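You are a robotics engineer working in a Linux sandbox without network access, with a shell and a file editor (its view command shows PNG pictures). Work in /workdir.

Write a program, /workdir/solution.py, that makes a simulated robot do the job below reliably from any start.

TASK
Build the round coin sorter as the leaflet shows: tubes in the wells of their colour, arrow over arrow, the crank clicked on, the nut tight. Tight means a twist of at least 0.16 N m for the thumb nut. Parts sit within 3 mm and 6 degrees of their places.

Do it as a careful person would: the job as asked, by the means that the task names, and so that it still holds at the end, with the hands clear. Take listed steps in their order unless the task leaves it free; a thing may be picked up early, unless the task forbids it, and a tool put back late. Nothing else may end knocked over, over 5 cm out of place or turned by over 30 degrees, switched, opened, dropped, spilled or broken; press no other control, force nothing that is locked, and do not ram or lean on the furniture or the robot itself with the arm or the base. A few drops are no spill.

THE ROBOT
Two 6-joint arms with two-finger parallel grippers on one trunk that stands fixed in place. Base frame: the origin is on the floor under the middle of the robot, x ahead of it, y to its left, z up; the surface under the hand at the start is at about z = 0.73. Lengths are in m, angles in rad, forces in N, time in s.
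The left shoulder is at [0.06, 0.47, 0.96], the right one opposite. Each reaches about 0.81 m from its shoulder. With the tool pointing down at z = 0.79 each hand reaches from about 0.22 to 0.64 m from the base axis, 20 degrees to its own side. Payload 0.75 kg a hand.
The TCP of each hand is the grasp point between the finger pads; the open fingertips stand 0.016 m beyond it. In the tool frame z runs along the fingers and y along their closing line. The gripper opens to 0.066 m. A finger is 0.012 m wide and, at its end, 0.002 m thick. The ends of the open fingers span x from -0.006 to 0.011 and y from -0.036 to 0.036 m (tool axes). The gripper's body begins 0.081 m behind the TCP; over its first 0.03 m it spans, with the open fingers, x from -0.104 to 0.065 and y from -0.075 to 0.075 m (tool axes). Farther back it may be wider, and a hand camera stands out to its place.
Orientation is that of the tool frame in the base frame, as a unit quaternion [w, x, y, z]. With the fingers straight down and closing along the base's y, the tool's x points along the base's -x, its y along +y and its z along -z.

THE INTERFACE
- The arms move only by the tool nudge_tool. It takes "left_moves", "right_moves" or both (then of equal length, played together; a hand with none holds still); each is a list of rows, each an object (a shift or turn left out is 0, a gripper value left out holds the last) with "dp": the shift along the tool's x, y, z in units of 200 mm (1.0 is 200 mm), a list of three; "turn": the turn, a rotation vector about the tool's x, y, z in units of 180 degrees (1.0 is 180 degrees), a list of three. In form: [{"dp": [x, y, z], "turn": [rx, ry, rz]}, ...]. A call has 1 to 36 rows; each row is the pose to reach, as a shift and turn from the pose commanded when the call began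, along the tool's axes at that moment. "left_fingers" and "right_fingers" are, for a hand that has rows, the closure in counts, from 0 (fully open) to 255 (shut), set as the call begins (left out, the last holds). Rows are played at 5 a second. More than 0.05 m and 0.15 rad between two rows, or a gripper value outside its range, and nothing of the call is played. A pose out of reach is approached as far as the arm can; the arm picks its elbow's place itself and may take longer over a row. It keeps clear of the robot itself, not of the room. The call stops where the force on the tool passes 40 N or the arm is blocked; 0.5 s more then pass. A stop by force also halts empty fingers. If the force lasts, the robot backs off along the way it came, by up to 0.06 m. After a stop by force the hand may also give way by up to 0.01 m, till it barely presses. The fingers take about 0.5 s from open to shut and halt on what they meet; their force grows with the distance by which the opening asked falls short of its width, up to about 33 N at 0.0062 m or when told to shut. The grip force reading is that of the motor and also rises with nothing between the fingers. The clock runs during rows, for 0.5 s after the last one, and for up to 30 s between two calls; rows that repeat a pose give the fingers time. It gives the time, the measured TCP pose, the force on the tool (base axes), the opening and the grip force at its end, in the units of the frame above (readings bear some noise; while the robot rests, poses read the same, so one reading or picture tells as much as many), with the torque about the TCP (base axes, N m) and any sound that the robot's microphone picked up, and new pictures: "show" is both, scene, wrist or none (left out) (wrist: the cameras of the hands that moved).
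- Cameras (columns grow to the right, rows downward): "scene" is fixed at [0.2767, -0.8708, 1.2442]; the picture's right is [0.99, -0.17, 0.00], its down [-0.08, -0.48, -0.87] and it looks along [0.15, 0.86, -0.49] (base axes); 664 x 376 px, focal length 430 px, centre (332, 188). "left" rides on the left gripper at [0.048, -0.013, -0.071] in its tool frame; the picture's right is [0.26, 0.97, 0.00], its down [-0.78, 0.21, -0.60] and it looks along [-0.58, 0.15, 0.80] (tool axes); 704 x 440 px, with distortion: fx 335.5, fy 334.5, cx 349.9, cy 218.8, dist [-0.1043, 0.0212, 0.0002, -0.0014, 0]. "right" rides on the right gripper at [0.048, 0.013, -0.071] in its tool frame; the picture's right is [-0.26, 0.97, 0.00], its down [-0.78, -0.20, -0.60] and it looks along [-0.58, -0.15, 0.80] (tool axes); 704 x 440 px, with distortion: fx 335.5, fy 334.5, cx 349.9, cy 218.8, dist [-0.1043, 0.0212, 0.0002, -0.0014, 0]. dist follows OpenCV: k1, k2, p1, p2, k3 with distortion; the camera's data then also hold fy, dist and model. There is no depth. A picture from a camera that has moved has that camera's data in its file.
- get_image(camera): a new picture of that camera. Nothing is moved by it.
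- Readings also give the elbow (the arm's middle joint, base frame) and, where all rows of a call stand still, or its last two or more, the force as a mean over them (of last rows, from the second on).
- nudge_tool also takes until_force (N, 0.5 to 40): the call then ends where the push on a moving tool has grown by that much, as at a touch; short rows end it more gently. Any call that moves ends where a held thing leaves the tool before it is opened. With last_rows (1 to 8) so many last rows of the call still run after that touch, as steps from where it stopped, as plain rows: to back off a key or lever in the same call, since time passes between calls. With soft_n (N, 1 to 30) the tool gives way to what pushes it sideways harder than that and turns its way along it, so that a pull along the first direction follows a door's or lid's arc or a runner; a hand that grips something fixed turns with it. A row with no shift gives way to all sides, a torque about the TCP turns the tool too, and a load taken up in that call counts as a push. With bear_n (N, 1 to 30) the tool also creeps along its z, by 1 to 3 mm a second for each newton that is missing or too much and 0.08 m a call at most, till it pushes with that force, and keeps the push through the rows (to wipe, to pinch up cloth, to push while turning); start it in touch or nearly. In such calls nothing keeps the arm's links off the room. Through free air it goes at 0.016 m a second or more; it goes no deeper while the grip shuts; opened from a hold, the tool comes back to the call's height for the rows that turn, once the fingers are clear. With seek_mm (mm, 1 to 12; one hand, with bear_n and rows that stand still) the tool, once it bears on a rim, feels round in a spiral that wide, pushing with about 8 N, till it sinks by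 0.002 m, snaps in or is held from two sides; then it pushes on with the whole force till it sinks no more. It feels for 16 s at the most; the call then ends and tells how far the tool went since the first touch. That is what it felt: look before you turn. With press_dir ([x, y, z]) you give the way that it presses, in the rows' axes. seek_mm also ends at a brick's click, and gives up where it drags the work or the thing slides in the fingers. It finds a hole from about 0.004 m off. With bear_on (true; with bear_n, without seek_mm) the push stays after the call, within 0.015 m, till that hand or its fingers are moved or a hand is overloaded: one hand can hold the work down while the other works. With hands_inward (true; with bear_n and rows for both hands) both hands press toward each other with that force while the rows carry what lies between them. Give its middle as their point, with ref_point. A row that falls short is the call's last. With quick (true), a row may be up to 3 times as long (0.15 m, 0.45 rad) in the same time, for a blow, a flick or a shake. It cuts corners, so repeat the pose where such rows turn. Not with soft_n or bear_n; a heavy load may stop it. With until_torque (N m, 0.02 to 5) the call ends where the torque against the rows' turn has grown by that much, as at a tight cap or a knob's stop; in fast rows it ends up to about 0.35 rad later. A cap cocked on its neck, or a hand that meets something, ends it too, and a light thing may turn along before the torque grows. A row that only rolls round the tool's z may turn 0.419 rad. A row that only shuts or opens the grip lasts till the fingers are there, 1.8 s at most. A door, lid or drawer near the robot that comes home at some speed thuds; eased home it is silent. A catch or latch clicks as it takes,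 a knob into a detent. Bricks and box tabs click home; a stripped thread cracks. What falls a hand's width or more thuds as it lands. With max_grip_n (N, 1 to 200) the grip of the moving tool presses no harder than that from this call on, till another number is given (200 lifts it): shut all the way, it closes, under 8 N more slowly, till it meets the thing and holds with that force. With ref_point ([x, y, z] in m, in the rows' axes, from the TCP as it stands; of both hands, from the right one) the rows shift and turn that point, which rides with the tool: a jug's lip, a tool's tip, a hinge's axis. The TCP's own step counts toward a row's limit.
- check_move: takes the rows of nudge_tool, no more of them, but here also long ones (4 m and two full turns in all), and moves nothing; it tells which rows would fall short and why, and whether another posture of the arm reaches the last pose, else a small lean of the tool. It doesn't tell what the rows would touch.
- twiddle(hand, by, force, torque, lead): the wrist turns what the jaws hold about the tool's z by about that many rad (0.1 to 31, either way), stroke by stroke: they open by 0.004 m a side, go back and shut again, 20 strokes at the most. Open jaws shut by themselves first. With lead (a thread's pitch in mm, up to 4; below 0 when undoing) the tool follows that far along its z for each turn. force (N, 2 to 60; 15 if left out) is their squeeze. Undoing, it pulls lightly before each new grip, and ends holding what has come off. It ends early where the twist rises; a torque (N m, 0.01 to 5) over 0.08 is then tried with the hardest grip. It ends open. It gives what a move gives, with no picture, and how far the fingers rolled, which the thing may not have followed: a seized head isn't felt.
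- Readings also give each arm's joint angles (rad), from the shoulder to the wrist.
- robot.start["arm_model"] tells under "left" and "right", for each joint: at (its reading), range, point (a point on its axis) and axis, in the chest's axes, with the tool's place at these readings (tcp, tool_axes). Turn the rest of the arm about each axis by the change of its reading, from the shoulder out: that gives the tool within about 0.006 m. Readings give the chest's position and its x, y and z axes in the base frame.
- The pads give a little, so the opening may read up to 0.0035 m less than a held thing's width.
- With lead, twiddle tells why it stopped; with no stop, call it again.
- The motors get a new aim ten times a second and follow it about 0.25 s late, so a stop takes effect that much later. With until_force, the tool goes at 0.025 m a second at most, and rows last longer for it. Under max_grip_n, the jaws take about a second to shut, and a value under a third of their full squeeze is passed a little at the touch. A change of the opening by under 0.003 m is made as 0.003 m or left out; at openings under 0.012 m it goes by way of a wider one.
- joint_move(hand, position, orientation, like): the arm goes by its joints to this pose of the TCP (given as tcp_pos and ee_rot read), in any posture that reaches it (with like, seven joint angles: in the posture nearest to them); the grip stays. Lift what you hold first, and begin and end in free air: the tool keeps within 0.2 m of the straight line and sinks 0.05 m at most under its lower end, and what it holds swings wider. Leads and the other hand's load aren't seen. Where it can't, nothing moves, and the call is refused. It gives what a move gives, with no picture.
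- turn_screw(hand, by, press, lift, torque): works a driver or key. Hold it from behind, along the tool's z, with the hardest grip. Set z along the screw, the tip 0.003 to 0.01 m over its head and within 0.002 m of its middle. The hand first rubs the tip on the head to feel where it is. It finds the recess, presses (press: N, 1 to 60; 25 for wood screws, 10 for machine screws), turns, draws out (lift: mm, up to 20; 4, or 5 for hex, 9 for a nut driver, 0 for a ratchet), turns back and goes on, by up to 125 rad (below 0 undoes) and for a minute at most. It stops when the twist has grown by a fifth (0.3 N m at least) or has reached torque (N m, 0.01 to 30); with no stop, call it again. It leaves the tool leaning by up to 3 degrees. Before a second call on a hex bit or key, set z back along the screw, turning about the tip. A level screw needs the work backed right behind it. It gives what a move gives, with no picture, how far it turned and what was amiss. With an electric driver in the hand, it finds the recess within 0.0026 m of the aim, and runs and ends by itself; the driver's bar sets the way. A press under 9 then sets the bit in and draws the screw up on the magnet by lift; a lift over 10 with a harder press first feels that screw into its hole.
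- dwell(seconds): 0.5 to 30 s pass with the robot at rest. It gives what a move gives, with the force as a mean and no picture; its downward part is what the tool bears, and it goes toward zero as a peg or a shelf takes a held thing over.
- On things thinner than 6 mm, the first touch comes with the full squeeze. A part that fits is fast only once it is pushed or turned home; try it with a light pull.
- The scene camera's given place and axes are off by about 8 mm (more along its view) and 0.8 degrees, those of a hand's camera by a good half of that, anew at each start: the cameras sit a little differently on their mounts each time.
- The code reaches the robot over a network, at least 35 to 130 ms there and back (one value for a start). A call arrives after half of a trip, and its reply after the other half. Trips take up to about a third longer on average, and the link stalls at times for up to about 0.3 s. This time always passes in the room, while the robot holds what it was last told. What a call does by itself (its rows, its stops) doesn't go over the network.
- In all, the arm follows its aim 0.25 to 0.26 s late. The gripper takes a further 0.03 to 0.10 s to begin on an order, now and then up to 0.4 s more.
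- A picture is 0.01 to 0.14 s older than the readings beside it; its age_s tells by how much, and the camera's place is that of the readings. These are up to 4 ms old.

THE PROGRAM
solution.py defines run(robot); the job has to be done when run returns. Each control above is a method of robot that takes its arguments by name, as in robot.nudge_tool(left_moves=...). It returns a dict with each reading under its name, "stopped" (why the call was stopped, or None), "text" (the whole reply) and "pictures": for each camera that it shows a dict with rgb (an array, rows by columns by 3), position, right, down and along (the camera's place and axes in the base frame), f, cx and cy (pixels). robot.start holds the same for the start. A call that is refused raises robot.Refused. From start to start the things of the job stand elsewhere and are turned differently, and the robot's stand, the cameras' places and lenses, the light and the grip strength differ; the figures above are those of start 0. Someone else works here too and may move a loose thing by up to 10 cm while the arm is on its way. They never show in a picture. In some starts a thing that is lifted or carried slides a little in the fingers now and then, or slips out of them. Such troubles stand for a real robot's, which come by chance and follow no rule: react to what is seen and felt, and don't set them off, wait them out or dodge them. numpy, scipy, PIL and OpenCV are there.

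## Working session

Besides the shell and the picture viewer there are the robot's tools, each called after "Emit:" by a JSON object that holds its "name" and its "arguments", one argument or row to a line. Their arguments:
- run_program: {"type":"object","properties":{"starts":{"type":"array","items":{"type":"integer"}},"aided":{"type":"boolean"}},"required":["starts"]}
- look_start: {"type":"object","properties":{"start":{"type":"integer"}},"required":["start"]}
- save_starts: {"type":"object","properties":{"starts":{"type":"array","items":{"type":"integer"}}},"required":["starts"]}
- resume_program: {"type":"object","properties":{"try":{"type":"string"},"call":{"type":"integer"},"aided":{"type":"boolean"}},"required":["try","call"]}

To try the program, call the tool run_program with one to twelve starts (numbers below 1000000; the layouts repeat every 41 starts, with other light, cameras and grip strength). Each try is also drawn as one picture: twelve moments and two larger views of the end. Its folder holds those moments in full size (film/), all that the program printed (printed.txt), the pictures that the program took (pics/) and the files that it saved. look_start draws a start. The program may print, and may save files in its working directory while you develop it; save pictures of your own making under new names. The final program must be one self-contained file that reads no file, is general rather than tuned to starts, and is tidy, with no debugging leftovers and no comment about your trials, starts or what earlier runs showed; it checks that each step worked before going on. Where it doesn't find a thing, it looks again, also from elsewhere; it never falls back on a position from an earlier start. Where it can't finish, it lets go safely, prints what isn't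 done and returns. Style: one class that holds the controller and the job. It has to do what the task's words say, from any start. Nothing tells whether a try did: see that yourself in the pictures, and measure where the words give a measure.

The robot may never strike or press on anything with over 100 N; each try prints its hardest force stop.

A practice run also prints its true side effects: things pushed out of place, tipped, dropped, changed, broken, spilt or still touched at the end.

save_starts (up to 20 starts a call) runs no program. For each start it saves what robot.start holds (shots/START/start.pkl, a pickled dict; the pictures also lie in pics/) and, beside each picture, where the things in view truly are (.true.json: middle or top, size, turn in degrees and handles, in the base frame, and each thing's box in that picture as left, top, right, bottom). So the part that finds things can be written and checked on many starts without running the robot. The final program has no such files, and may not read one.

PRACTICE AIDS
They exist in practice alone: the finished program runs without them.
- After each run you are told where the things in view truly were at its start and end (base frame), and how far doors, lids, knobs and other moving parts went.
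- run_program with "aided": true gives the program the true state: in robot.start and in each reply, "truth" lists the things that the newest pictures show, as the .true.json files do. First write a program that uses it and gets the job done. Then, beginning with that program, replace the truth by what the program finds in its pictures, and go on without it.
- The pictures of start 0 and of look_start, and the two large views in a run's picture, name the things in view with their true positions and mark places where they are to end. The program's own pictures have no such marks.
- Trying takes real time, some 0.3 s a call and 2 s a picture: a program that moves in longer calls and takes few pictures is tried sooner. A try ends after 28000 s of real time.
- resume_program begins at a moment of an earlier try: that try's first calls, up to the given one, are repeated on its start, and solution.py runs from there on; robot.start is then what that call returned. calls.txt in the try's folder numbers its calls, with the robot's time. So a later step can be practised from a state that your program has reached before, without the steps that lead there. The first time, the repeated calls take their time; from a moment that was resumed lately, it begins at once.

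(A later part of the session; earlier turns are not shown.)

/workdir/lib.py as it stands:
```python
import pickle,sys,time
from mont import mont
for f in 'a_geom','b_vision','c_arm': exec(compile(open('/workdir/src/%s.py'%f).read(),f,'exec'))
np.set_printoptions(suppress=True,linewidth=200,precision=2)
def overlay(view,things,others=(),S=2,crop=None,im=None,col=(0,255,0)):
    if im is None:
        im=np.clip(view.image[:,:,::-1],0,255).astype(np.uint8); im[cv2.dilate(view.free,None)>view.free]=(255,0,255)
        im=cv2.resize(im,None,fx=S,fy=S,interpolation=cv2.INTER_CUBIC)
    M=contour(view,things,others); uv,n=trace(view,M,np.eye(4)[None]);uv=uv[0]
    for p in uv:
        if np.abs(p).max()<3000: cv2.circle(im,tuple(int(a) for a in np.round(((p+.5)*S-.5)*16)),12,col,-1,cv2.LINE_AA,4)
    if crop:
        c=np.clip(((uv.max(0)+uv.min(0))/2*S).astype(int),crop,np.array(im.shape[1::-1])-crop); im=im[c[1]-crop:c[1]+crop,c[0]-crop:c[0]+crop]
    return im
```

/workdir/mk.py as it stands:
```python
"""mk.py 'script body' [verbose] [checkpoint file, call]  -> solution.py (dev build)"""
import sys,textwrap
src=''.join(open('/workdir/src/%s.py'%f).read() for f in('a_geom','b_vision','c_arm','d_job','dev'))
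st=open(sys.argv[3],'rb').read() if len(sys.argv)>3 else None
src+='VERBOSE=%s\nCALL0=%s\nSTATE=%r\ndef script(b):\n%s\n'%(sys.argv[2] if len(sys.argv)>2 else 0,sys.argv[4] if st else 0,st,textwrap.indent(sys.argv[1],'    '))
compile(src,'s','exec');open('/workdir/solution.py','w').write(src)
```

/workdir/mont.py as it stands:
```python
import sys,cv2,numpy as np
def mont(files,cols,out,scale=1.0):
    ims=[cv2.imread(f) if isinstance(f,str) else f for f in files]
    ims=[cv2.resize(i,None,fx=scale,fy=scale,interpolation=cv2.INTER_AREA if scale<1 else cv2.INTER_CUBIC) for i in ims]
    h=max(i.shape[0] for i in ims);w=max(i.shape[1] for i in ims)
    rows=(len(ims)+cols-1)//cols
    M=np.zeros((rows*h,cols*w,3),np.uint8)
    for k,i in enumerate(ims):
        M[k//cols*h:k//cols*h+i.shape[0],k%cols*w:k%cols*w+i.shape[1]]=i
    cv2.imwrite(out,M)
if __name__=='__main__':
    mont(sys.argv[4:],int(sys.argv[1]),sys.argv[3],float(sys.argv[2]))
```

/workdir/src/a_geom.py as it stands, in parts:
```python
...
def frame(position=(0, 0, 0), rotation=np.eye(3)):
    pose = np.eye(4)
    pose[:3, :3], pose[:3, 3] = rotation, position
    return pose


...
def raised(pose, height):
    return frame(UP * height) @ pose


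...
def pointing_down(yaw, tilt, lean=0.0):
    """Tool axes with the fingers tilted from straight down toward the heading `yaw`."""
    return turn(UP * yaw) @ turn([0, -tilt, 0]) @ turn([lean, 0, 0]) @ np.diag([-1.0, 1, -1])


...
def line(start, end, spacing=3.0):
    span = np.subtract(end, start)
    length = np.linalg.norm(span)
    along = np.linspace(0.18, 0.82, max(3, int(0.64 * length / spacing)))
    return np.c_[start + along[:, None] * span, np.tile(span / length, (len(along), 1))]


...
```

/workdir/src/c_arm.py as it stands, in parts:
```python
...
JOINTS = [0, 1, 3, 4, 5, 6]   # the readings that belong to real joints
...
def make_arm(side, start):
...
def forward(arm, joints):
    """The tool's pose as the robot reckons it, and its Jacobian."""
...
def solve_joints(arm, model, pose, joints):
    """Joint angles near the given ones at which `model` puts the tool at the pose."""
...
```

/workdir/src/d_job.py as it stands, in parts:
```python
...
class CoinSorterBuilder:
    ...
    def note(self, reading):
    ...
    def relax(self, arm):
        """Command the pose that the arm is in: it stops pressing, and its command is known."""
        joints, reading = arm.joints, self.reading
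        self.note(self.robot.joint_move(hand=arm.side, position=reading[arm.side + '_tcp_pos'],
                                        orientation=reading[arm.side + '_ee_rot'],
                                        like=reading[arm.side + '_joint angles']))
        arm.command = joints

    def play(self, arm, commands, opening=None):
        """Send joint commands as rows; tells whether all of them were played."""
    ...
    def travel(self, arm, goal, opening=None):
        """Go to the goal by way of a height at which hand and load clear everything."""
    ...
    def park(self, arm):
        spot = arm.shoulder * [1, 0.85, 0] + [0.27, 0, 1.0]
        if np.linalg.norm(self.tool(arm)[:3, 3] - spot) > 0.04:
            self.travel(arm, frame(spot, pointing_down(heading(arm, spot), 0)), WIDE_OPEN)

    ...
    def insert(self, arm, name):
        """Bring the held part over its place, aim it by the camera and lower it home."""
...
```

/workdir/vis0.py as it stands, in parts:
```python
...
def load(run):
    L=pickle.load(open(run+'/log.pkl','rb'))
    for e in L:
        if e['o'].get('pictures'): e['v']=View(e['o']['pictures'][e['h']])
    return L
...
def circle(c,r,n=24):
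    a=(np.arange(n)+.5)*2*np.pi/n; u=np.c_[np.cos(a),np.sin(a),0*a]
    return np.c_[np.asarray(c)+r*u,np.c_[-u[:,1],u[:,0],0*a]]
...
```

```bash
cd /workdir; python3 -c "import matplotlib; print(matplotlib.__version__)"; cat > t2.py <<'E'
from lib import *
D=pickle.load(open(sys.argv[1]+'/fr.pkl','rb'))
q0=D[0]['q'];W=1500;H=190
im=np.full((6*H,W,3),255,np.uint8)
for j in range(6):
    qc=np.array([d['qc'][j] for d in D])-q0[j];q=np.array([d['q'][j] for d in D])-q0[j];ja=np.array([d['ja'][j] for d in D])-q0[j]
    lo=min(qc.min(),q.min());hi=max(qc.max(),q.max())
    P=lambda v:np.c_[np.arange(len(v))*(W-20)/len(v)+10,j*H+H-8-(v-lo)/(hi-lo)*(H-16)].astype(np.int32)
    for g in np.arange(np.ceil(lo*100),hi*100)/100: y=P(np.array([g]))[0,1];cv2.line(im,(0,y),(W,y),(225,225,225))
    cv2.polylines(im,[P(qc)],False,(0,0,255));cv2.polylines(im,[P(q)],False,(255,0,0))
    for p in P(ja): cv2.circle(im,tuple(map(int,p)),2,(0,140,0),-1)
    cv2.line(im,(0,j*H),(W,j*H),(0,0,0))
cv2.imwrite('v/m.png',im)
for d in D:
    if d['tag'][:3] in('dit','hol','dwe','arr'): print(d['tag'],d['t'],(d['qc']-d['q'])*1000,np.array(d['p'])*1000)
E
python3 t2.py runs/007_start0
```

```text
arrive 8.4 [-1.93 -8.62 -9.31 -0.91 -7.78 -4.71] [385.6 -29.3 859. ]
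hold 9.3 [-2.01 -9.34 -7.63 -0.9  -8.74 -4.78] [385.7 -29.1 859.1]
hold 10.1 [-1.5  -8.   -9.94 -1.86 -5.07 -3.94] [385.9 -29.  859.2]
hold 11.0 [-1.31 -8.76 -8.54 -1.88 -5.71 -3.74] [386.1 -28.9 859.2]
hold 11.8 [-0.81 -9.86 -6.17 -1.93 -6.98 -3.23] [386.5 -28.8 859.3]
hold 12.7 [ -0.62 -10.62  -4.77  -1.96  -7.63  -3.03] [386.7 -28.7 859.3]
dwell 14.8 [ -0.74 -10.62  -4.9   -0.93  -5.73  -3.51] [387.  -28.5 859.3]
dwell 16.9 [ -0.85 -10.8   -4.2   -0.92  -6.24  -3.62] [387.  -28.4 859.4]
dwell 19.1 [ -0.66 -11.68  -2.92  -0.94  -6.64  -3.42] [387.2 -28.3 859.3]
hold 38.8 [  2.62 -10.53  -6.21   0.51   1.78   0.69] [363.2 -43.1 810.7]
hold 39.7 [  2.51 -10.82  -5.65   0.51   1.51   0.58] [363.2 -43.  810.7]
hold 66.2 [ -0.74 -44.26 -10.82  -0.62  -1.45   2.36] [393.6 -27.6 857.4]
hold 67.1 [ -0.44 -44.48  -9.71  -0.66  -2.34   2.68] [393.8 -27.6 857.6]
hold 90.4 [ 1.61 -6.27 -3.81  1.58  2.38 -1.08] [368.7 -38.8 822.1]
hold 91.2 [ 1.46 -6.21 -4.29  1.58  2.8  -1.23] [368.6 -38.8 822. ]
dither0 94.7 [  0.05 -25.98  -9.98  -0.19   0.44   0.15] [367.8 -39.9 820.5]
dither0 98.4 [  2.92 -25.2    6.82   0.19  -8.23   2.74] [371.2 -37.9 825.6]
dither0 101.9 [  0.09 -29.43  -9.16   0.67   0.36  -0.13] [367.8 -40.2 818.9]
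dither0 105.4 [ -0.38 -32.97   1.19  -0.17  -3.75   2.34] [368.6 -38.4 819.9]
dither0 109.0 [ -0.29 -34.34 -15.77   0.15  -1.54   2.41] [365.7 -42.6 814.5]
dither0 112.7 [ -0.16 -26.81  -8.02   2.75   0.11  -1.19] [368.4 -39.8 820.6]
dither0 116.4 [ -0.83 -31.33 -10.95   0.5   -0.41   0.84] [366.8 -40.7 817.4]
dither1 120.9 [  1.48 -26.75   0.47   2.07  -1.27   0.67] [370.4 -38.3 823. ]
dither1 125.2 [  1.61 -37.02   6.79   2.77  -4.51   2.35] [370.5 -38.5 819.3]
dither1 129.5 [  2.15 -26.48  -6.51  -0.02   1.93   0.38] [369.5 -39.5 821.2]
dither1 133.8 [  0.92 -26.56  -5.31   0.15   5.28   0.89] [369.6 -38.3 821.5]
dither1 138.2 [  3.13 -26.25   0.23   0.14  -0.59   5.72] [370.9 -38.5 823.2]
dither1 142.5 [ -0.69 -21.09 -15.34  -0.02   5.39  -2.43] [367.5 -39.7 821.6]
dither1 146.8 [ -1.53 -28.37  -1.11   1.05   0.21  -1.94] [368.7 -37.6 821.7]
dither2 151.5 [  1.57 -25.98  -5.65   0.86  -2.14   1.24] [369.1 -39.8 821.7]
dither2 156.2 [  1.47 -28.38 -11.52   0.67   1.66   1.27] [368.2 -40.9 818.8]
dither2 161.1 [ -0.18 -29.48  -0.07   1.91  -2.46  -0.92] [369.2 -38.4 821.4]
dither2 166.0 [  1.41 -26.01  -7.03   1.88   1.04  -1.1 ] [369.3 -39.7 821.3]
dither2 170.9 [ -0.86 -25.43  -5.62   1.9   -0.95  -1.58] [368.4 -38.9 822. ]
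dither2 175.6 [ -1.28 -25.5   -6.94  -1.04  -0.37   1.79] [367.6 -38.7 821.6]
dither2 180.5 [  0.5  -29.88  -6.51  -1.22  -0.89   0.99] [368.  -39.7 819.4]Traceback (most recent call last):
  File "<string>", line 1, in <module>
    import matplotlib; print(matplotlib.__version__)
    ^^^^^^^^^^^^^^^^^
ModuleNotFoundError: No module named 'matplotlib'
```

View /workdir/v/m.png

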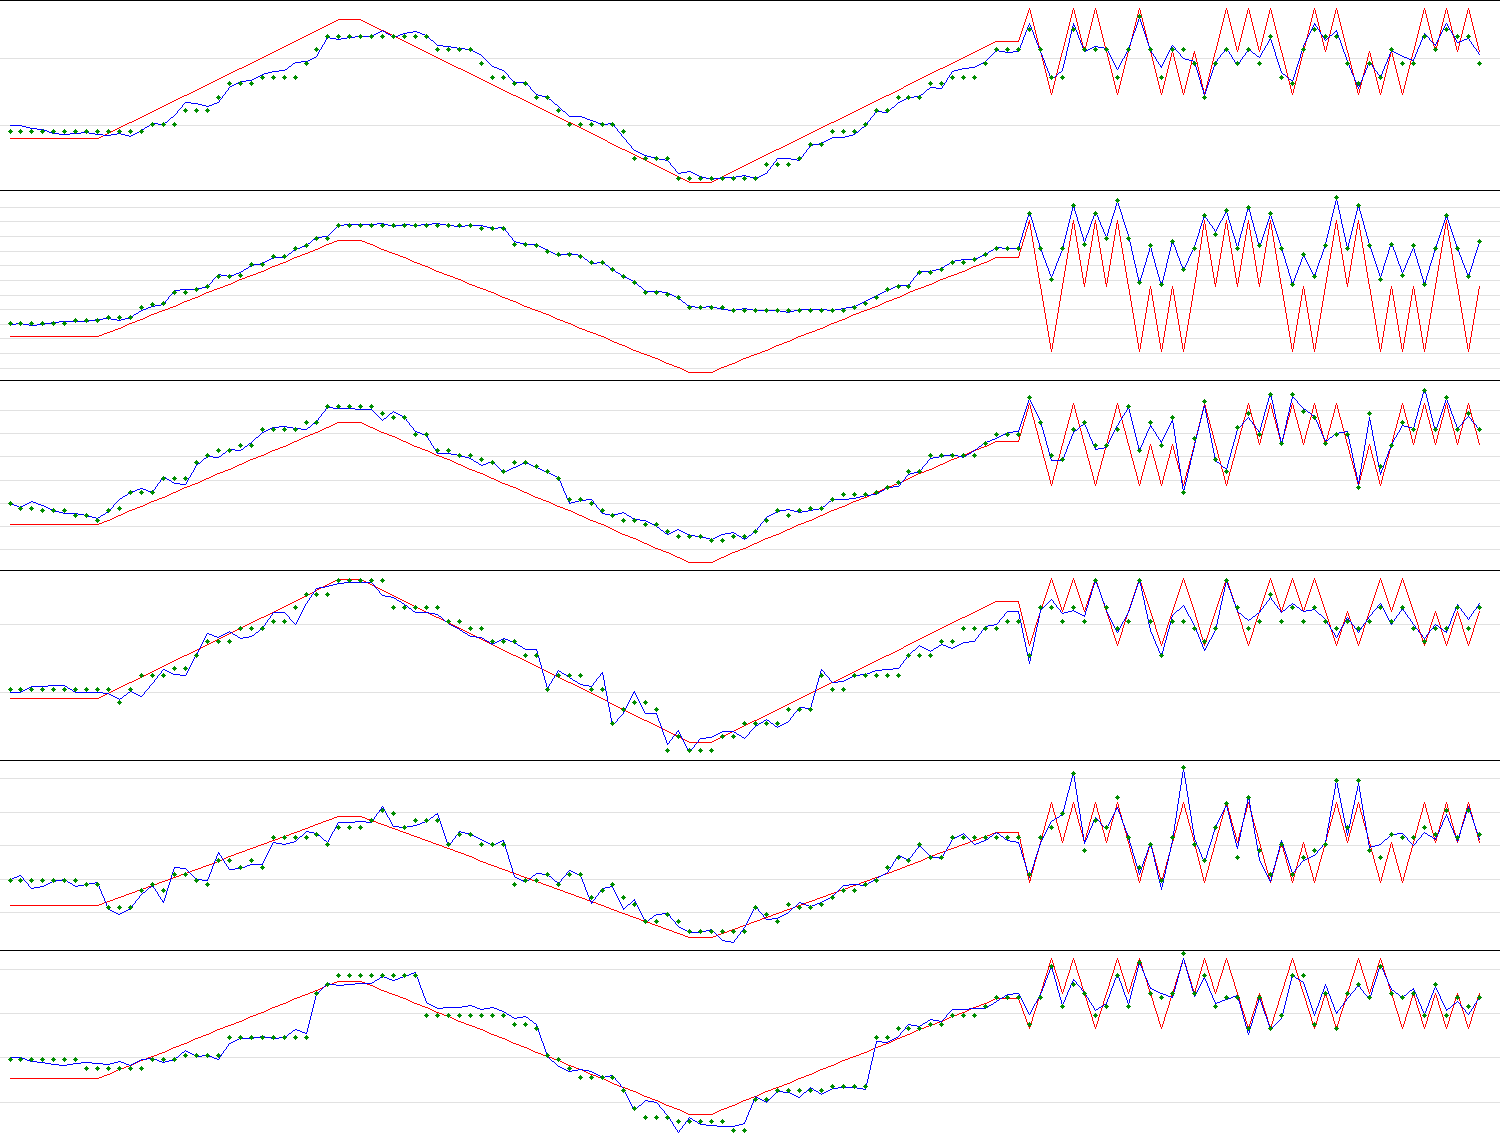

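```bash
cd /workdir; cat > t3.py <<'E'
from lib import *
D=pickle.load(open('runs/007_start0/fr.pkl','rb'));S=pickle.load(open('shots/0/start.pkl','rb'));a=make_arm('right',S)
tau=np.array([forward(a,d['q'])[1].T@np.r_[d['F'],d['T']] for d in D]);e=np.array([d['qc']-d['q'] for d in D])*1000
e2=np.array([d['qc']-d['ja'] for d in D])*1000
H=380;im=np.full((2*H,3*500,3),255,np.uint8)
for j in range(6):
    x=(e[:,j]+e2[:,j])/2;y=tau[:,j];c=np.polyfit(x,y,1);print(j,c*[1000,1],'resid mrad',np.std((y-np.polyval(c,x))/c[0]),np.corrcoef(x,y)[0,1],x.min(),x.max(),y.min(),y.max())
    for xx,yy,d in zip(x,y,D):
        col={'ramp+1':(0,0,255),'ramp-1':(255,0,0),'kick':(0,160,0)}.get(d['tag'],(0,0,0))
        cv2.circle(im,(int(j%3*500+20+(xx-x.min())/np.ptp(x)*460),int(j//3*H+H-20-(yy-y.min())/np.ptp(y)*(H-40))),3,col,-1)
cv2.imwrite('v/m.png',im)
for d,t,x in list(zip(D,tau,e))[7:50]: print(d['tag'],(forward(a,d['qc'])[0][:3,3])*1000,np.array(d['p'])*1000,x,t)
E
python3 t3.py
```

```text
0 [-72.3    0.01] resid mrad 3.749090927002798 -0.5229132158911247 -5.931054313809192 6.177775999453683 -0.9091199999956817 0.5900799999877957
1 [-68.53  -1.34] resid mrad 20.16426948753231 -0.6300010466151521 -55.6784567830133 -3.600692010362727 -3.1458421778914167 3.6584602019510757
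2 [-107.5    -0.48] resid mrad 22.834794770200666 -0.22675012441455844 -17.81780770559771 13.250890934154324 -5.121104785924796 5.390062567166932
3 [-17.69  -0.01] resid mrad 7.14693900094567 -0.23923853550963117 -3.262091328574467 5.218352412623969 -0.33681509611866717 0.29102319223456896
4 [-55.89  -0.08] resid mrad 29.345504584732144 -0.13654758429923022 -14.081516610055743 8.267606621377933 -3.9324322131475693 3.491200167711657
5 [-4.46 -0.  ] resid mrad 8.060558144703258 -0.3987576613562183 -7.547742144269208 9.32749781039664 -0.10222975628938478 0.08141948422510425
dwell [389.59 -25.98 866.8 ] [387.  -28.4 859.4] [ -0.85 -10.8   -4.2   -0.92  -6.24  -3.62] [-0.17  0.73  2.77 -0.11  2.16  0.02]
dwell [389.59 -25.98 866.8 ] [387.2 -28.3 859.3] [ -0.66 -11.68  -2.92  -0.94  -6.64  -3.42] [-0.    0.29  2.14 -0.01  1.82  0.04]
ramp+1 [388.47 -26.5  864.49] [387.7 -27.8 858.3] [ 0.3  -9.27 -3.66 -0.05  2.35 -2.3 ] [ 0.08 -1.67 -1.53  0.   -0.39 -0.02]
ramp+1 [387.34 -27.04 862.19] [387.1 -28.7 857.2] [ 0.88 -5.45 -6.83  1.69  5.2  -1.84] [ 0.15 -1.87 -1.94 -0.06 -0.73 -0.06]
ramp+1 [386.21 -27.58 859.89] [386.3 -29.8 855.4] [ 2.09 -4.01 -7.79  1.32  4.69 -0.02] [-0.17 -1.88 -1.25 -0.14 -0.06  0.  ]
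ramp+1 [385.07 -28.13 857.61] [384.8 -31.2 851.8] [ 1.95 -6.3  -7.86  2.91  1.61 -0.25] [-0.24  0.36  2.59 -0.06  1.82 -0.01]
ramp+1 [383.93 -28.7  855.33] [383.9 -30.9 850.8] [ 1.75 -6.02 -4.11  1.77  0.25  0.44] [-0.91 -1.41 -0.31 -0.29  0.44  0.  ]
ramp+1 [382.79 -29.27 853.06] [382.9 -31.7 848. ] [ 2.63 -4.47 -9.05  0.53  6.31  2.26] [ 0.21 -3.15 -2.43 -0.03 -0.46 -0.02]
ramp+1 [381.64 -29.85 850.8 ] [381.2 -33.1 843.9] [  2.23 -10.54  -3.76   1.96  -2.91   2.76] [-0.63  1.47  4.4  -0.2   2.85 -0.02]
ramp+1 [380.48 -30.44 848.55] [380.4 -32.4 843.6] [ 1.03 -8.27 -1.46  2.9  -1.28  1.72] [-0.46 -2.41 -1.97 -0.15 -0.37 -0.03]
ramp+1 [379.32 -31.04 846.3 ] [378.9 -33.6 841.1] [ 1.95 -5.49 -7.66  0.62  3.05  3.96] [ 0.25 -2.88 -2.67  0.   -0.77 -0.01]
ramp+1 [378.16 -31.65 844.07] [377.9 -34.5 839. ] [ 3.28 -4.23 -9.65 -1.62  4.7   4.82] [-0.44 -2.71 -2.31 -0.24 -0.51 -0.08]
ramp+1 [376.99 -32.27 841.84] [376.2 -36.4 834.7] [ 3.44 -9.39 -7.07 -0.29 -2.65  6.79] [-0.35  1.17  4.01 -0.13  2.65 -0.05]
ramp+1 [375.81 -32.9  839.62] [375.2 -35.5 834.3] [ 2.01 -5.47 -8.31 -0.27  3.61  4.07] [ 0.28 -2.73 -2.46  0.1  -0.65 -0.04]
ramp+1 [374.64 -33.53 837.41] [374.8 -35.6 832.9] [ 2.   -5.2  -6.08  1.45  4.61  3.94] [-0.76 -2.05 -1.09 -0.34  0.05 -0.03]
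ramp+1 [373.45 -34.18 835.21] [373.6 -37.  829.6] [ 2.63 -6.54 -7.44  1.97  4.58  4.89] [ 0.12 -0.38  1.47  0.03  1.16 -0.03]
ramp+1 [372.27 -34.84 833.02] [372.1 -37.9 827.4] [ 2.55 -5.29 -9.89  1.62  5.75  5.46] [-0.06 -1.54 -0.84 -0.1   0.03 -0.04]
ramp+1 [371.07 -35.5  830.84] [370.1 -39.5 824.7] [  2.89  -6.2  -10.04   0.09   0.54   6.87] [-0.47  1.18  4.35 -0.2   2.91 -0.03]
ramp+1 [369.88 -36.18 828.66] [370.  -39.5 824.5] [ 3.53 -3.28 -8.61  0.89  2.39  7.73] [-0.28 -1.92 -1.03 -0.09  0.15  0.  ]
ramp+1 [368.68 -36.86 826.5 ] [369.4 -39.8 821.9] [ 3.14 -5.83 -5.37  3.45  2.49  6.88] [-0.14 -0.55  0.79 -0.19  0.98 -0.03]
ramp+1 [367.47 -37.55 824.34] [368.4 -40.1 820.5] [ 3.82 -5.71 -2.93  1.18  0.85  8.92] [-0.4  -2.77 -2.22 -0.26 -0.41 -0.06]
ramp+1 [366.26 -38.26 822.2 ] [366.7 -41.  816.9] [ 3.8  -7.59 -4.64 -0.3   2.71  1.09] [ 0.01 -1.89 -1.42 -0.04 -0.35 -0.05]
ramp+1 [365.05 -38.97 820.06] [364.6 -41.4 814.7] [ 1.89 -5.58 -8.75  0.26  6.58 -0.47] [-0.02 -1.6  -1.12 -0.05 -0.15 -0.03]
ramp+1 [363.83 -39.69 817.93] [363.3 -43.2 810.8] [  2.88 -10.29  -6.3    0.52   1.63   0.95] [-0.01  1.53  4.18 -0.06  2.59 -0.04]
hold [363.83 -39.69 817.93] [363.2 -43.1 810.7] [  2.62 -10.53  -6.21   0.51   1.78   0.69] [-0.48  0.25  3.29 -0.18  2.46 -0.01]
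hold [363.83 -39.69 817.93] [363.2 -43.  810.7] [  2.51 -10.82  -5.65   0.51   1.51   0.58] [0.03 0.64 3.06 0.   2.08 0.01]
ramp-1 [365.05 -38.97 820.06] [363.2 -43.  810.6] [  1.71 -13.97  -7.72  -0.29   0.53  -0.42] [-0.34 -0.59  0.39 -0.12  0.7   0.  ]
ramp-1 [366.26 -38.26 822.2 ] [363.3 -42.6 811.5] [ -0.04 -17.64  -5.18   0.8   -5.49  -3.15] [ 0.24  2.03  4.36  0.05  2.5  -0.05]
ramp-1 [367.47 -37.55 824.34] [364.  -42.7 811.6] [  0.28 -18.43 -10.97   0.19  -0.65  -3.07] [-0.15  0.62  1.76  0.09  1.32  0.03]
ramp-1 [368.68 -36.86 826.5 ] [364.3 -42.  811.7] [ -1.2  -22.66 -10.2    0.42  -1.62  -5.15] [0.08 1.34 1.69 0.01 0.99 0.01]
ramp-1 [369.88 -36.18 828.66] [365.5 -40.5 813.7] [ -2.24 -24.98  -6.17   0.86  -3.31  -6.91] [0.08 2.52 3.84 0.05 1.89 0.05]
ramp-1 [371.07 -35.5  830.84] [365.9 -40.5 813.9] [ -2.45 -28.53  -6.38   0.14  -5.78  -1.08] [-0.09  1.35  1.11  0.02  0.51  0.04]
ramp-1 [372.27 -34.84 833.02] [367.6 -39.5 815.6] [ -1.81 -32.24  -0.84  -0.45  -9.36  -0.77] [0.59 1.03 0.86 0.26 0.35 0.04]
ramp-1 [373.45 -34.18 835.21] [369.1 -38.  816. ] [ -2.45 -34.47  -2.83   0.09  -0.65  -2.08] [ 0.22 -0.34 -2.76  0.18 -2.07  0.06]
ramp-1 [374.64 -33.53 837.41] [369.1 -38.6 816.7] [ -2.89 -36.62  -3.93   0.17  -6.31  -3.08] [0.25 3.01 2.89 0.12 0.86 0.04]
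ramp-1 [375.81 -32.9  839.62] [369.6 -38.3 816.8] [ -3.62 -40.14  -4.56   0.4   -6.59  -4.4 ] [ 0.37  0.64 -0.88  0.21 -0.85  0.01]
ramp-1 [376.99 -32.27 841.84] [370.7 -37.6 817.7] [ -3.57 -42.96  -3.67  -0.23  -6.41  -4.62] [-0.12  0.94 -1.69  0.01 -1.6   0.05]
ramp-1 [378.16 -31.65 844.07] [371.6 -38.2 818.2] [ -2.7  -44.08  -7.46  -0.01  -5.93  -6.13] [ 0.38  1.95 -0.17  0.14 -0.77  0.04]
ramp-1 [379.32 -31.04 846.3 ] [372.4 -37.4 819.2] [ -2.86 -47.72  -4.67  -1.68  -8.58  -6.19] [ 0.4   2.34  0.1   0.12 -0.97 -0.  ]
ramp-1 [380.48 -30.44 848.55] [374.9 -35.8 823.6] [ -1.85 -41.42  -8.83  -1.91   0.95  -5.58] [ 0.52 -0.73 -5.12  0.29 -3.74  0.05]
ramp-1 [381.64 -29.85 850.8 ] [375.  -35.9 824.1] [ -2.74 -42.34 -13.03  -1.68   1.63  -7.06] [0.06 3.49 2.16 0.19 0.07 0.08]
ramp-1 [382.79 -29.27 853.06] [375.9 -36.3 825. ] [ -1.73 -44.8  -12.82  -2.52  -2.32  -6.24] [ 0.27  3.21  1.73  0.1  -0.1   0.01]
ramp-1 [383.93 -28.7  855.33] [377.7 -36.1 827.6] [ -2.05 -44.17 -12.56   2.53  -3.31  -0.02] [ 0.32  2.52  0.4   0.23 -0.73  0.03]
```

View /workdir/v/m.png

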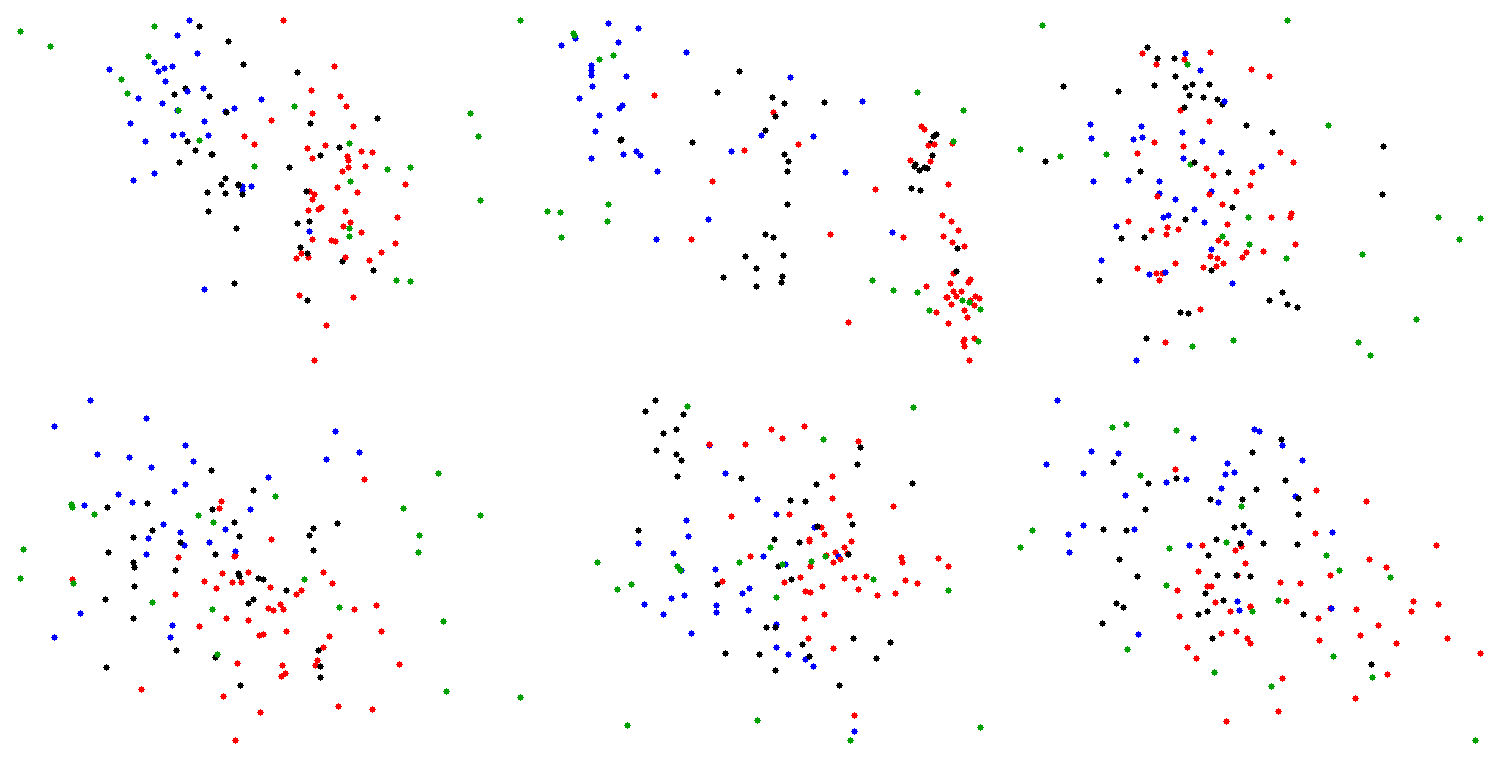

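```bash
cd /workdir; cat > /tmp/s.txt <<'E'
a=b.arms[0]; D=[]
def rec(tag):
    r=b.reading; D.append(dict(tag=tag,t=r['t'],qc=a.command.copy(),q=a.joints.copy(),ja=np.array(r['right_joint angles'])[JOINTS],F=r['right_contact_force'],T=r['right_wrist_torque'],p=r['right_tcp_pos']))
def jm(q):
    T=forward(a,q)[0]; b.note(b.robot.joint_move(hand='right',position=T[:3,3].tolist(),orientation=np.roll(Rotation.from_matrix(T[:3,:3]).as_quat(),1).tolist(),like=np.insert(q,2,0).tolist())); a.command=q
for x in b.arms: b.relax(x)
b.park(b.arms[1])
b.travel(a,frame((.385,-.03,.89),pointing_down(.9,.1)))
rec('arrive')
st=np.array([.8,3,2,.8,1.2,1])*1e-3
for s,n in((1,16),(-1,22)):
    for i in range(n): jm(a.command+s*st); rec('jm%+d'%s)
for i in range(22): b.play(a,[a.command+[0,0,0,0,0,.002]]); rec('roll')
for i in range(16):
    T=forward(a,a.command)[0]; b.play(a,[solve_joints(a,forward,raised(T,-.0015),a.command)]); rec('z')
for i in range(16): b.play(a,[a.command+[0,0,0,0,.002,0]]); rec('wrist')
pickle.dump(D,open('fr.pkl','wb'))
E
python3 mk.py "$(cat /tmp/s.txt)" 0
```

```text
(no output)
```

Emit:
{"name": "run_program", "arguments": {
  "starts": [0]
}}

```text
start 0: the program ran to its end; ended at 87 s after 96 calls; force stops 0; side effects: none; picture: runs/008_start0/film.png
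truly, at the start (base frame, m): round coin sorter base middle [0.474, -0.06, 0.741], turned -90.0 degrees; five pence tube middle [0.4, 0.278, 0.771], turned -90.0 degrees; one penny tube middle [0.32, 0.344, 0.771], turned -90.0 degrees; twenty pence tube middle [0.4, 0.146, 0.771], turned -90.0 degrees; one pound tube middle [0.32, 0.212, 0.771], turned -90.0 degrees; ten pence tube middle [0.4, 0.344, 0.771], turned -90.0 degrees; two pence tube middle [0.32, 0.278, 0.771], turned -90.0 degrees; fifty pence tube middle [0.32, 0.146, 0.771], turned -90.0 degrees; two pound tube middle [0.4, 0.212, 0.771], turned -90.0 degrees; pillar middle [0.505, 0.2, 0.78], turned -90.0 degrees; pillar middle [0.57, 0.2, 0.78], turned -90.0 degrees; pillar middle [0.505, 0.14, 0.78], turned -90.0 degrees; pillar middle [0.57, 0.14, 0.78], turned -90.0 degrees; gauge plate middle [0.508, -0.288, 0.766], turned -90.0 degrees; hopper ring middle [0.334, -0.39, 0.746], turned -90.0 degrees; coin wheel middle [0.54, 0.307, 0.747], turned -90.0 degrees
truly, at the end (base frame, m): round coin sorter base middle [0.474, -0.06, 0.741], turned -90.0 degrees; five pence tube middle [0.4, 0.278, 0.771], turned -90.0 degrees; one penny tube middle [0.32, 0.344, 0.771], turned -90.0 degrees; twenty pence tube middle [0.4, 0.146, 0.771], turned -90.0 degrees; one pound tube middle [0.32, 0.212, 0.771], turned -90.0 degrees; ten pence tube middle [0.4, 0.344, 0.771], turned -90.0 degrees; two pence tube middle [0.32, 0.278, 0.771], turned -90.0 degrees; fifty pence tube middle [0.32, 0.146, 0.771], turned -90.0 degrees; two pound tube middle [0.4, 0.212, 0.771], turned -90.0 degrees; pillar middle [0.505, 0.2, 0.78], turned -90.0 degrees; pillar middle [0.57, 0.2, 0.78], turned -90.0 degrees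; pillar middle [0.505, 0.14, 0.78], turned -90.0 degrees; pillar middle [0.57, 0.14, 0.78], turned -90.0 degrees; gauge plate middle [0.508, -0.288, 0.766], turned -90.0 degrees; hopper ring middle [0.334, -0.39, 0.746], turned -90.0 degrees; coin wheel middle [0.54, 0.307, 0.747], turned -90.0 degrees
[96 86] == checkpoint end
real 70 s
```

```bash
cd /workdir; python3 t2.py runs/008_start0; cat > t3.py <<'E'
from lib import *
D=pickle.load(open(sys.argv[1]+'/fr.pkl','rb'));S=pickle.load(open('shots/0/start.pkl','rb'));a=make_arm('right',S)
np.set_printoptions(precision=1)
for d in D:
    t=forward(a,d['q'])[1].T@np.r_[d['F'],d['T']]
    print(d['tag'],d['t'],(d['qc']-d['q'])*1000,t[1:3]-t[4],(np.array(d['p'])-forward(a,d['qc'])[0][:3,3])*1000)
E
python3 t3.py runs/008_start0 | sed 's/  */ /g'
```

```text
arrive 8.4 [ -3.19  -6.03 -11.88   3.91  -3.63  -3.06] [386.  -29.1 889.8]
arrive 8.4 [ -3.2 -6. -11.9 3.9 -3.6 -3.1] [-2. 1.2] [-3.3 -2.8 -7.2]
jm+1 9.3 [-1.9 -7.8 -7.8 -0.2 -4.1 -0.3] [-2. 0.7] [-2.9 -2.1 -6.8]
jm+1 10.2 [-0.5 -5.7 -5.5 0.7 2.2 1.4] [-1. -0.2] [-0.9 -1.1 -4.8]
jm+1 11.0 [ 0.5 -4.6 -4.7 0.5 4.7 2.8] [-2.2 -1.6] [-0.1 -0.7 -3.9]
jm+1 11.8 [ 1.1 -4.9 -5. 3.1 6.1 3.1] [-1.8 -1. ] [ 0.7 -1.1 -4.1]
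jm+1 12.7 [ 1.3 -5.1 -1.8 2.8 3.1 5.6] [-1.6 -1. ] [ 0.8 -0.9 -3.3]
jm+1 13.5 [ 1.2 -6.4 -6.1 -0.3 3.3 4.2] [-1.5 0.2] [-0.4 -1.6 -5.3]
jm+1 14.4 [ 2.4 -5.3 -5.6 -0.6 1.6 5.9] [-2.1 -1.7] [-0. -2. -4.6]
jm+1 15.2 [ 3.1 -8.7 -7.8 -2. 1. 7.4] [-1.4 1.7] [-0.5 -2.9 -7.1]
jm+1 16.1 [ 3.2 -6.2 -6.7 -1.1 3.5 7.7] [-1.5 -1.5] [ 0.2 -2.3 -5.3]
jm+1 16.9 [ 3. -5.9 -3.6 -0.2 2. 1.4] [-1.4 -0.7] [ 0.6 -1.9 -4.3]
jm+1 17.8 [ 2.3 -7.4 -1.8 1.4 0.6 -0.2] [-1.9 -0.3] [ 0.6 -1.7 -4.5]
jm+1 18.6 [ 2.1 -8.1 -4.2 0.1 2. 0.4] [-1.4 0.4] [ 0. -1.9 -5.6]
jm+1 19.4 [ 2.8 -6. -5.3 0.8 2.7 1.4] [-1.6 -1.4] [ 0.4 -2.2 -4.8]
jm+1 20.3 [ 2.8 -8.1 -5.2 1.4 1.9 1.7] [-1.7 0.7] [ 0.3 -2.6 -5.9]
jm+1 21.1 [ 2.2 -6.8 0.4 3. -1.5 1. ] [-1.9 -1.3] [ 0.9 -1.7 -3.5]
jm+1 22.0 [ 2.1 -6.7 -3.3 0.9 3.1 2.1] [-1.6 0.3] [ 0.5 -1.6 -4.5]
jm-1 22.8 [ 1.2 -11.5 -3.4 -0.1 -2.8 1. ] [-1.9 -0.7] [-1.1 -2.5 -7.1]
jm-1 23.6 [ 0.4 -13.1 -5.2 -0.7 -1.1 -0. ] [-1.7 1.3] [-1.7 -2.5 -8.6]
jm-1 24.5 [ -0.7 -16.6 -6.6 -1.5 -2.3 -3.2] [-1.2 -0.7] [ -2.9 -2.8 -10.9]
jm-1 25.3 [ -1.8 -20.2 -7.6 0.5 -3.2 -3.5] [-0.3 0.4] [ -3.5 -3.3 -13.1]
jm-1 26.2 [ -1.8 -23.2 -8.3 -2. -0.3 -3.1] [ 0.2 -0.7] [ -3.8 -2.9 -14.9]
jm-1 27.0 [ -2.5 -26.4 -5. -3.6 -3.8 -5.7] [0.4 1.8] [ -4.4 -2.6 -15.8]
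jm-1 27.9 [ -0.7 -29.8 -5.9 -4.5 -5.7 -4.1] [0.6 0. ] [ -4.3 -3.8 -17.9]
jm-1 28.7 [ -1.8 -31.2 -9.4 -2.3 2.7 0.9] [ 1.3 -0.6] [ -4. -3.1 -19.7]
jm-1 29.6 [ -1.9 -34.9 -7.4 -3. 2.7 0.6] [ 1.7 -1.4] [ -4. -2.8 -21.2]
jm-1 30.4 [ -2.4 -35.5 -7.4 -1.8 0.6 -0.7] [ 1.5 -1.3] [ -4.3 -3.1 -21.5]
jm-1 31.2 [ -2.9 -37.8 -10. -1.6 1.1 -1.8] [2.1 2. ] [ -5. -3.5 -23.6]
jm-1 32.1 [ -3.8 -41.9 -9.3 0.4 -0.9 -3.7] [2.7 0.8] [ -5.3 -3.9 -25.7]
jm-1 32.9 [ -2.5 -45. -9.1 -0.5 -4.2 -0.8] [3.1 0.7] [ -5.4 -4.8 -27.4]
jm-1 33.8 [ -2.1 -46.5 -5.1 -1.2 -3.9 -0.6] [3. 0.8] [ -4.6 -4. -27.1]
jm-1 34.6 [ -2.5 -49.8 -5.2 -2. -6.7 -1.1] [3.5 1.1] [ -5.4 -4.4 -29. ]
jm-1 35.5 [ -2.7 -46.9 -7.6 -2.5 -0.1 -1.6] [ 3.2 -0.2] [ -4.9 -3.4 -28.2]
jm-1 36.3 [ -3.1 -51.1 -4.3 -3.3 -5.4 -2.2] [3.6 1.9] [ -5.5 -3.5 -29.6]
jm-1 37.2 [ -4.5 -51.6 -7.2 4.4 -5.6 -3.7] [3.7 1.8] [ -5.4 -4.5 -30.8]
jm-1 38.0 [ -2.1 -47.3 -9.2 -1.2 -0.6 -0.1] [2.9 1.4] [ -4.6 -3.9 -29.1]
jm-1 38.9 [ -2.9 -51.3 -3.3 -1. -6.9 -1.3] [3.1 1.8] [ -4.9 -3.6 -29.6]
jm-1 39.7 [ -2.7 -45.1 -5.4 0.3 -0.2 -1. ] [ 3.1 -1.1] [ -3.8 -2.6 -26.8]
jm-1 40.5 [ -3.4 -48.2 -6.6 -0.5 -2.1 -1.9] [3.2 0.6] [ -4.7 -3. -28.9]
roll 41.5 [ -2.3 -47.4 -3.4 -1.6 -3.4 1.4] [2.3 1.7] [ -4. -2.7 -27.5]
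roll 42.3 [ -2.2 -47.4 -2.4 -1.6 -4.4 3.6] [2.9 0.6] [ -3.9 -2.7 -27.2]
roll 43.2 [ -2.9 -44.6 -5.1 4.5 -2.7 -1.2] [3. 0.8] [ -3.4 -3.3 -26.5]
roll 44.0 [ -2.8 -44.9 -3.6 4.5 -4. 0.8] [3.1 0.7] [ -3.3 -3.2 -26.2]
roll 44.9 [ -3. -45.7 -2.6 4.5 -4.3 2.6] [3. 0.8] [ -3.3 -3. -26.3]
roll 45.7 [ -2.2 -45. -3.2 2.5 -3.4 5.9] [3.1 0.7] [ -3.2 -3. -26.1]
roll 46.5 [ -2.2 -44.7 -2.7 2.5 -4.2 7.9] [2.9 1.3] [ -3.2 -3. -25.8]
roll 47.4 [ -2. -45.7 0.6 2.5 -6.4 10.2] [2.7 1. ] [ -2.9 -2.8 -25.4]
roll 48.2 [ -1.9 -45.7 1.5 2.5 -7.4 12.4] [2.6 1. ] [ -2.8 -2.8 -25.1]
roll 49.1 [ -1.7 -43.9 0.3 3.2 -8. 0.9] [3.1 0.9] [ -2.8 -3.2 -24.5]
roll 49.9 [ -1.4 -41.5 -3.3 2.3 -4.2 3.4] [2.7 0.8] [ -2.8 -3.2 -24.2]
roll 50.8 [ -1.2 -41.5 -2.5 2.3 -4.9 5.6] [2.9 0.7] [ -2.7 -3.2 -24. ]
roll 51.6 [ -1.4 -41.2 -2.7 2.3 -5. 7.4] [2.2 0.5] [ -2.8 -3.2 -23.9]
roll 52.5 [ -0.9 -40.7 -3.1 0.5 -4.3 7.8] [2.1 0.1] [ -2.8 -3.1 -23.7]
roll 53.3 [ -0.8 -40.2 -3.6 0.6 -4.2 8. ] [ 2.6 -0.3] [ -2.8 -3.2 -23.6]
roll 54.2 [ -0.9 -40. -3.2 0.9 -4.8 5.4] [ 2.4 -0.5] [ -2.8 -3.2 -23.4]
roll 55.0 [ -1.3 -41.3 -0.7 1. -6.1 6.9] [ 2.4 -0.4] [ -2.8 -2.8 -23.3]
roll 55.9 [ -1.4 -41.2 -0.5 1.2 -6.4 4.2] [ 2. -0.5] [ -2.8 -2.8 -23.2]
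roll 56.7 [ -1.3 -40.7 -0.7 1.2 -6.7 6.4] [ 2.7 -0.5] [ -2.8 -2.9 -23. ]
roll 57.6 [ -1.3 -40.7 -0.7 1.2 -6.7 8.4] [ 2.5 -0.8] [ -2.8 -2.9 -23. ]
roll 58.4 [ -1.4 -40.6 -0.5 1.5 -7. 5.7] [ 1.6 -1.4] [ -2.8 -2.9 -22.9]
roll 59.3 [ -1.4 -40.5 -0.3 1.5 -7.3 7.7] [2.4 0.4] [ -2.8 -2.9 -22.8]
z 60.1 [ -1.5 -38.3 1.4 2.5 -9.4 7.4] [ 1.6 -0.7] [ -2.6 -2.9 -21.1]
z 61.0 [ -0.7 -35.4 1.8 0.6 -7.2 9.6] [ 1.3 -1.3] [ -2.1 -2.4 -19.3]
z 61.9 [ -0.2 -33.8 -2.7 0. -1.6 5.7] [ 1.3 -1.3] [ -2. -2.5 -19.7]
z 62.7 [ -0. -33. 0.3 -0. -5.4 5.9] [ 1.5 -1.3] [ -1.9 -2.5 -18.4]
z 63.5 [ -0.3 -29.5 -3.1 0.2 -1.1 5.5] [ 0.8 -1.4] [ -1.9 -2.3 -17.4]
z 64.4 [ -1.2 -29. -1.5 2.4 -4.2 1.3] [ 0.7 -1.5] [ -2.1 -2.4 -16.7]
z 65.2 [ -0.7 -28.8 3.2 0.4 -8.1 2.5] [ 0.5 -1.1] [ -1.9 -2. -15.2]
z 66.1 [ -0.5 -27.7 3.3 0.4 -9.3 2.7] [ 0.3 -1.5] [ -1.9 -2.2 -14.6]
z 67.0 [ -0.8 -27.1 3.7 1.4 -8.5 3. ] [ 0.2 -1.3] [ -1.7 -2. -14.1]
z 67.8 [ -1.2 -24.9 4.1 2.5 -9.3 2.2] [-0.1 -1.5] [ -1.7 -1.9 -12.8]
z 68.6 [ -0.9 -22.2 3.4 1.6 -8.6 2.8] [-0.5 -1. ] [ -1.6 -1.8 -11.5]
z 69.5 [ -1. -22.1 5. 0.7 -7.6 3. ] [-1. -1.7] [ -1.4 -1.2 -10.9]
z 70.3 [ -0.9 -20.2 3.6 0.7 -8.1 3. ] [-1.2 -0.3] [ -1.6 -1.5 -10.3]
z 71.2 [ -0.5 -18.5 5.1 -0.2 -8.6 3.7] [-1.5 -0.9] [-1.3 -1.2 -8.9]
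z 72.1 [ -0.3 -18.6 9.7 -0.3 -13.1 4. ] [-1.5 -1.3] [-1. -1. -7.6]
z 72.9 [ -0.8 -17.4 8.3 0.8 -11.2 3.2] [-1.4 -1.7] [-1. -0.9 -7.3]
wrist 73.8 [ -0.6 -17.3 7.3 0.8 -8.2 3.3] [-1.1 -1.3] [-0.7 -0.7 -7.6]
wrist 74.6 [ -0.6 -17.6 8. -0.2 -8.4 3.6] [-1.1 -1.4] [-0.8 -0.4 -7.5]
wrist 75.5 [ -0.7 -17.5 0. 0.7 -1.3 3.2] [-1.1 -1.5] [-1.2 -1.1 -9.7]
wrist 76.3 [ -0.6 -17.3 -0.7 0.7 1.3 3.3] [-0.6 -0.9] [-0.9 -0.9 -9.8]
wrist 77.2 [ -1.5 -17.3 -6. 2.5 3.2 1.8] [-0.6 -0.9] [ -1.7 -1.7 -11.4]
wrist 78.1 [ -1.4 -17.1 -6.7 2.5 5.7 2. ] [0.2 0.2] [ -1.5 -1.5 -11.5]
wrist 78.9 [ -1.4 -17.1 -6.7 2.5 7.7 2. ] [0. 0.3] [ -1.2 -1.2 -11.4]
wrist 79.8 [ -0.7 -18.3 -9.9 1.3 7.7 2.2] [0.1 0.3] [ -1.7 -2. -13. ]
wrist 80.6 [ -0.4 -18.2 -7.7 0. 1.3 2.9] [-0.5 1.7] [ -2.2 -2.5 -12.5]
wrist 81.4 [ -0.4 -18.6 -6.4 0. 2.3 3. ] [-0.6 1.5] [ -1.8 -2.1 -12.2]
wrist 82.3 [ -0.2 -18.7 -5.9 -0. 3.9 3.1] [-0.2 0.7] [ -1.5 -1.8 -12.1]
wrist 83.1 [ -0.6 -19.6 -3.9 0.9 2.2 2.5] [-0.4 1.8] [ -1.4 -1.7 -12. ]
wrist 84.0 [ -0.5 -20.1 -2.8 0.9 3.5 2.5] [-0.2 0.5] [ -1.1 -1.3 -11.9]
wrist 84.8 [ -0.5 -20.1 -2.8 0.9 5.5 2.5] [-0.5 -1. ] [ -0.9 -0.9 -11.8]
wrist 85.6 [ -0.6 -19.7 -4.1 0.9 8.4 2.5] [-0.4 -1. ] [ -0.7 -0.7 -12. ]
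wrist 86.5 [ -0.2 -19.4 -2.3 2.4 -1.6 2.5] [-0.3 2. ] [ -1.2 -2.2 -11.4]
```

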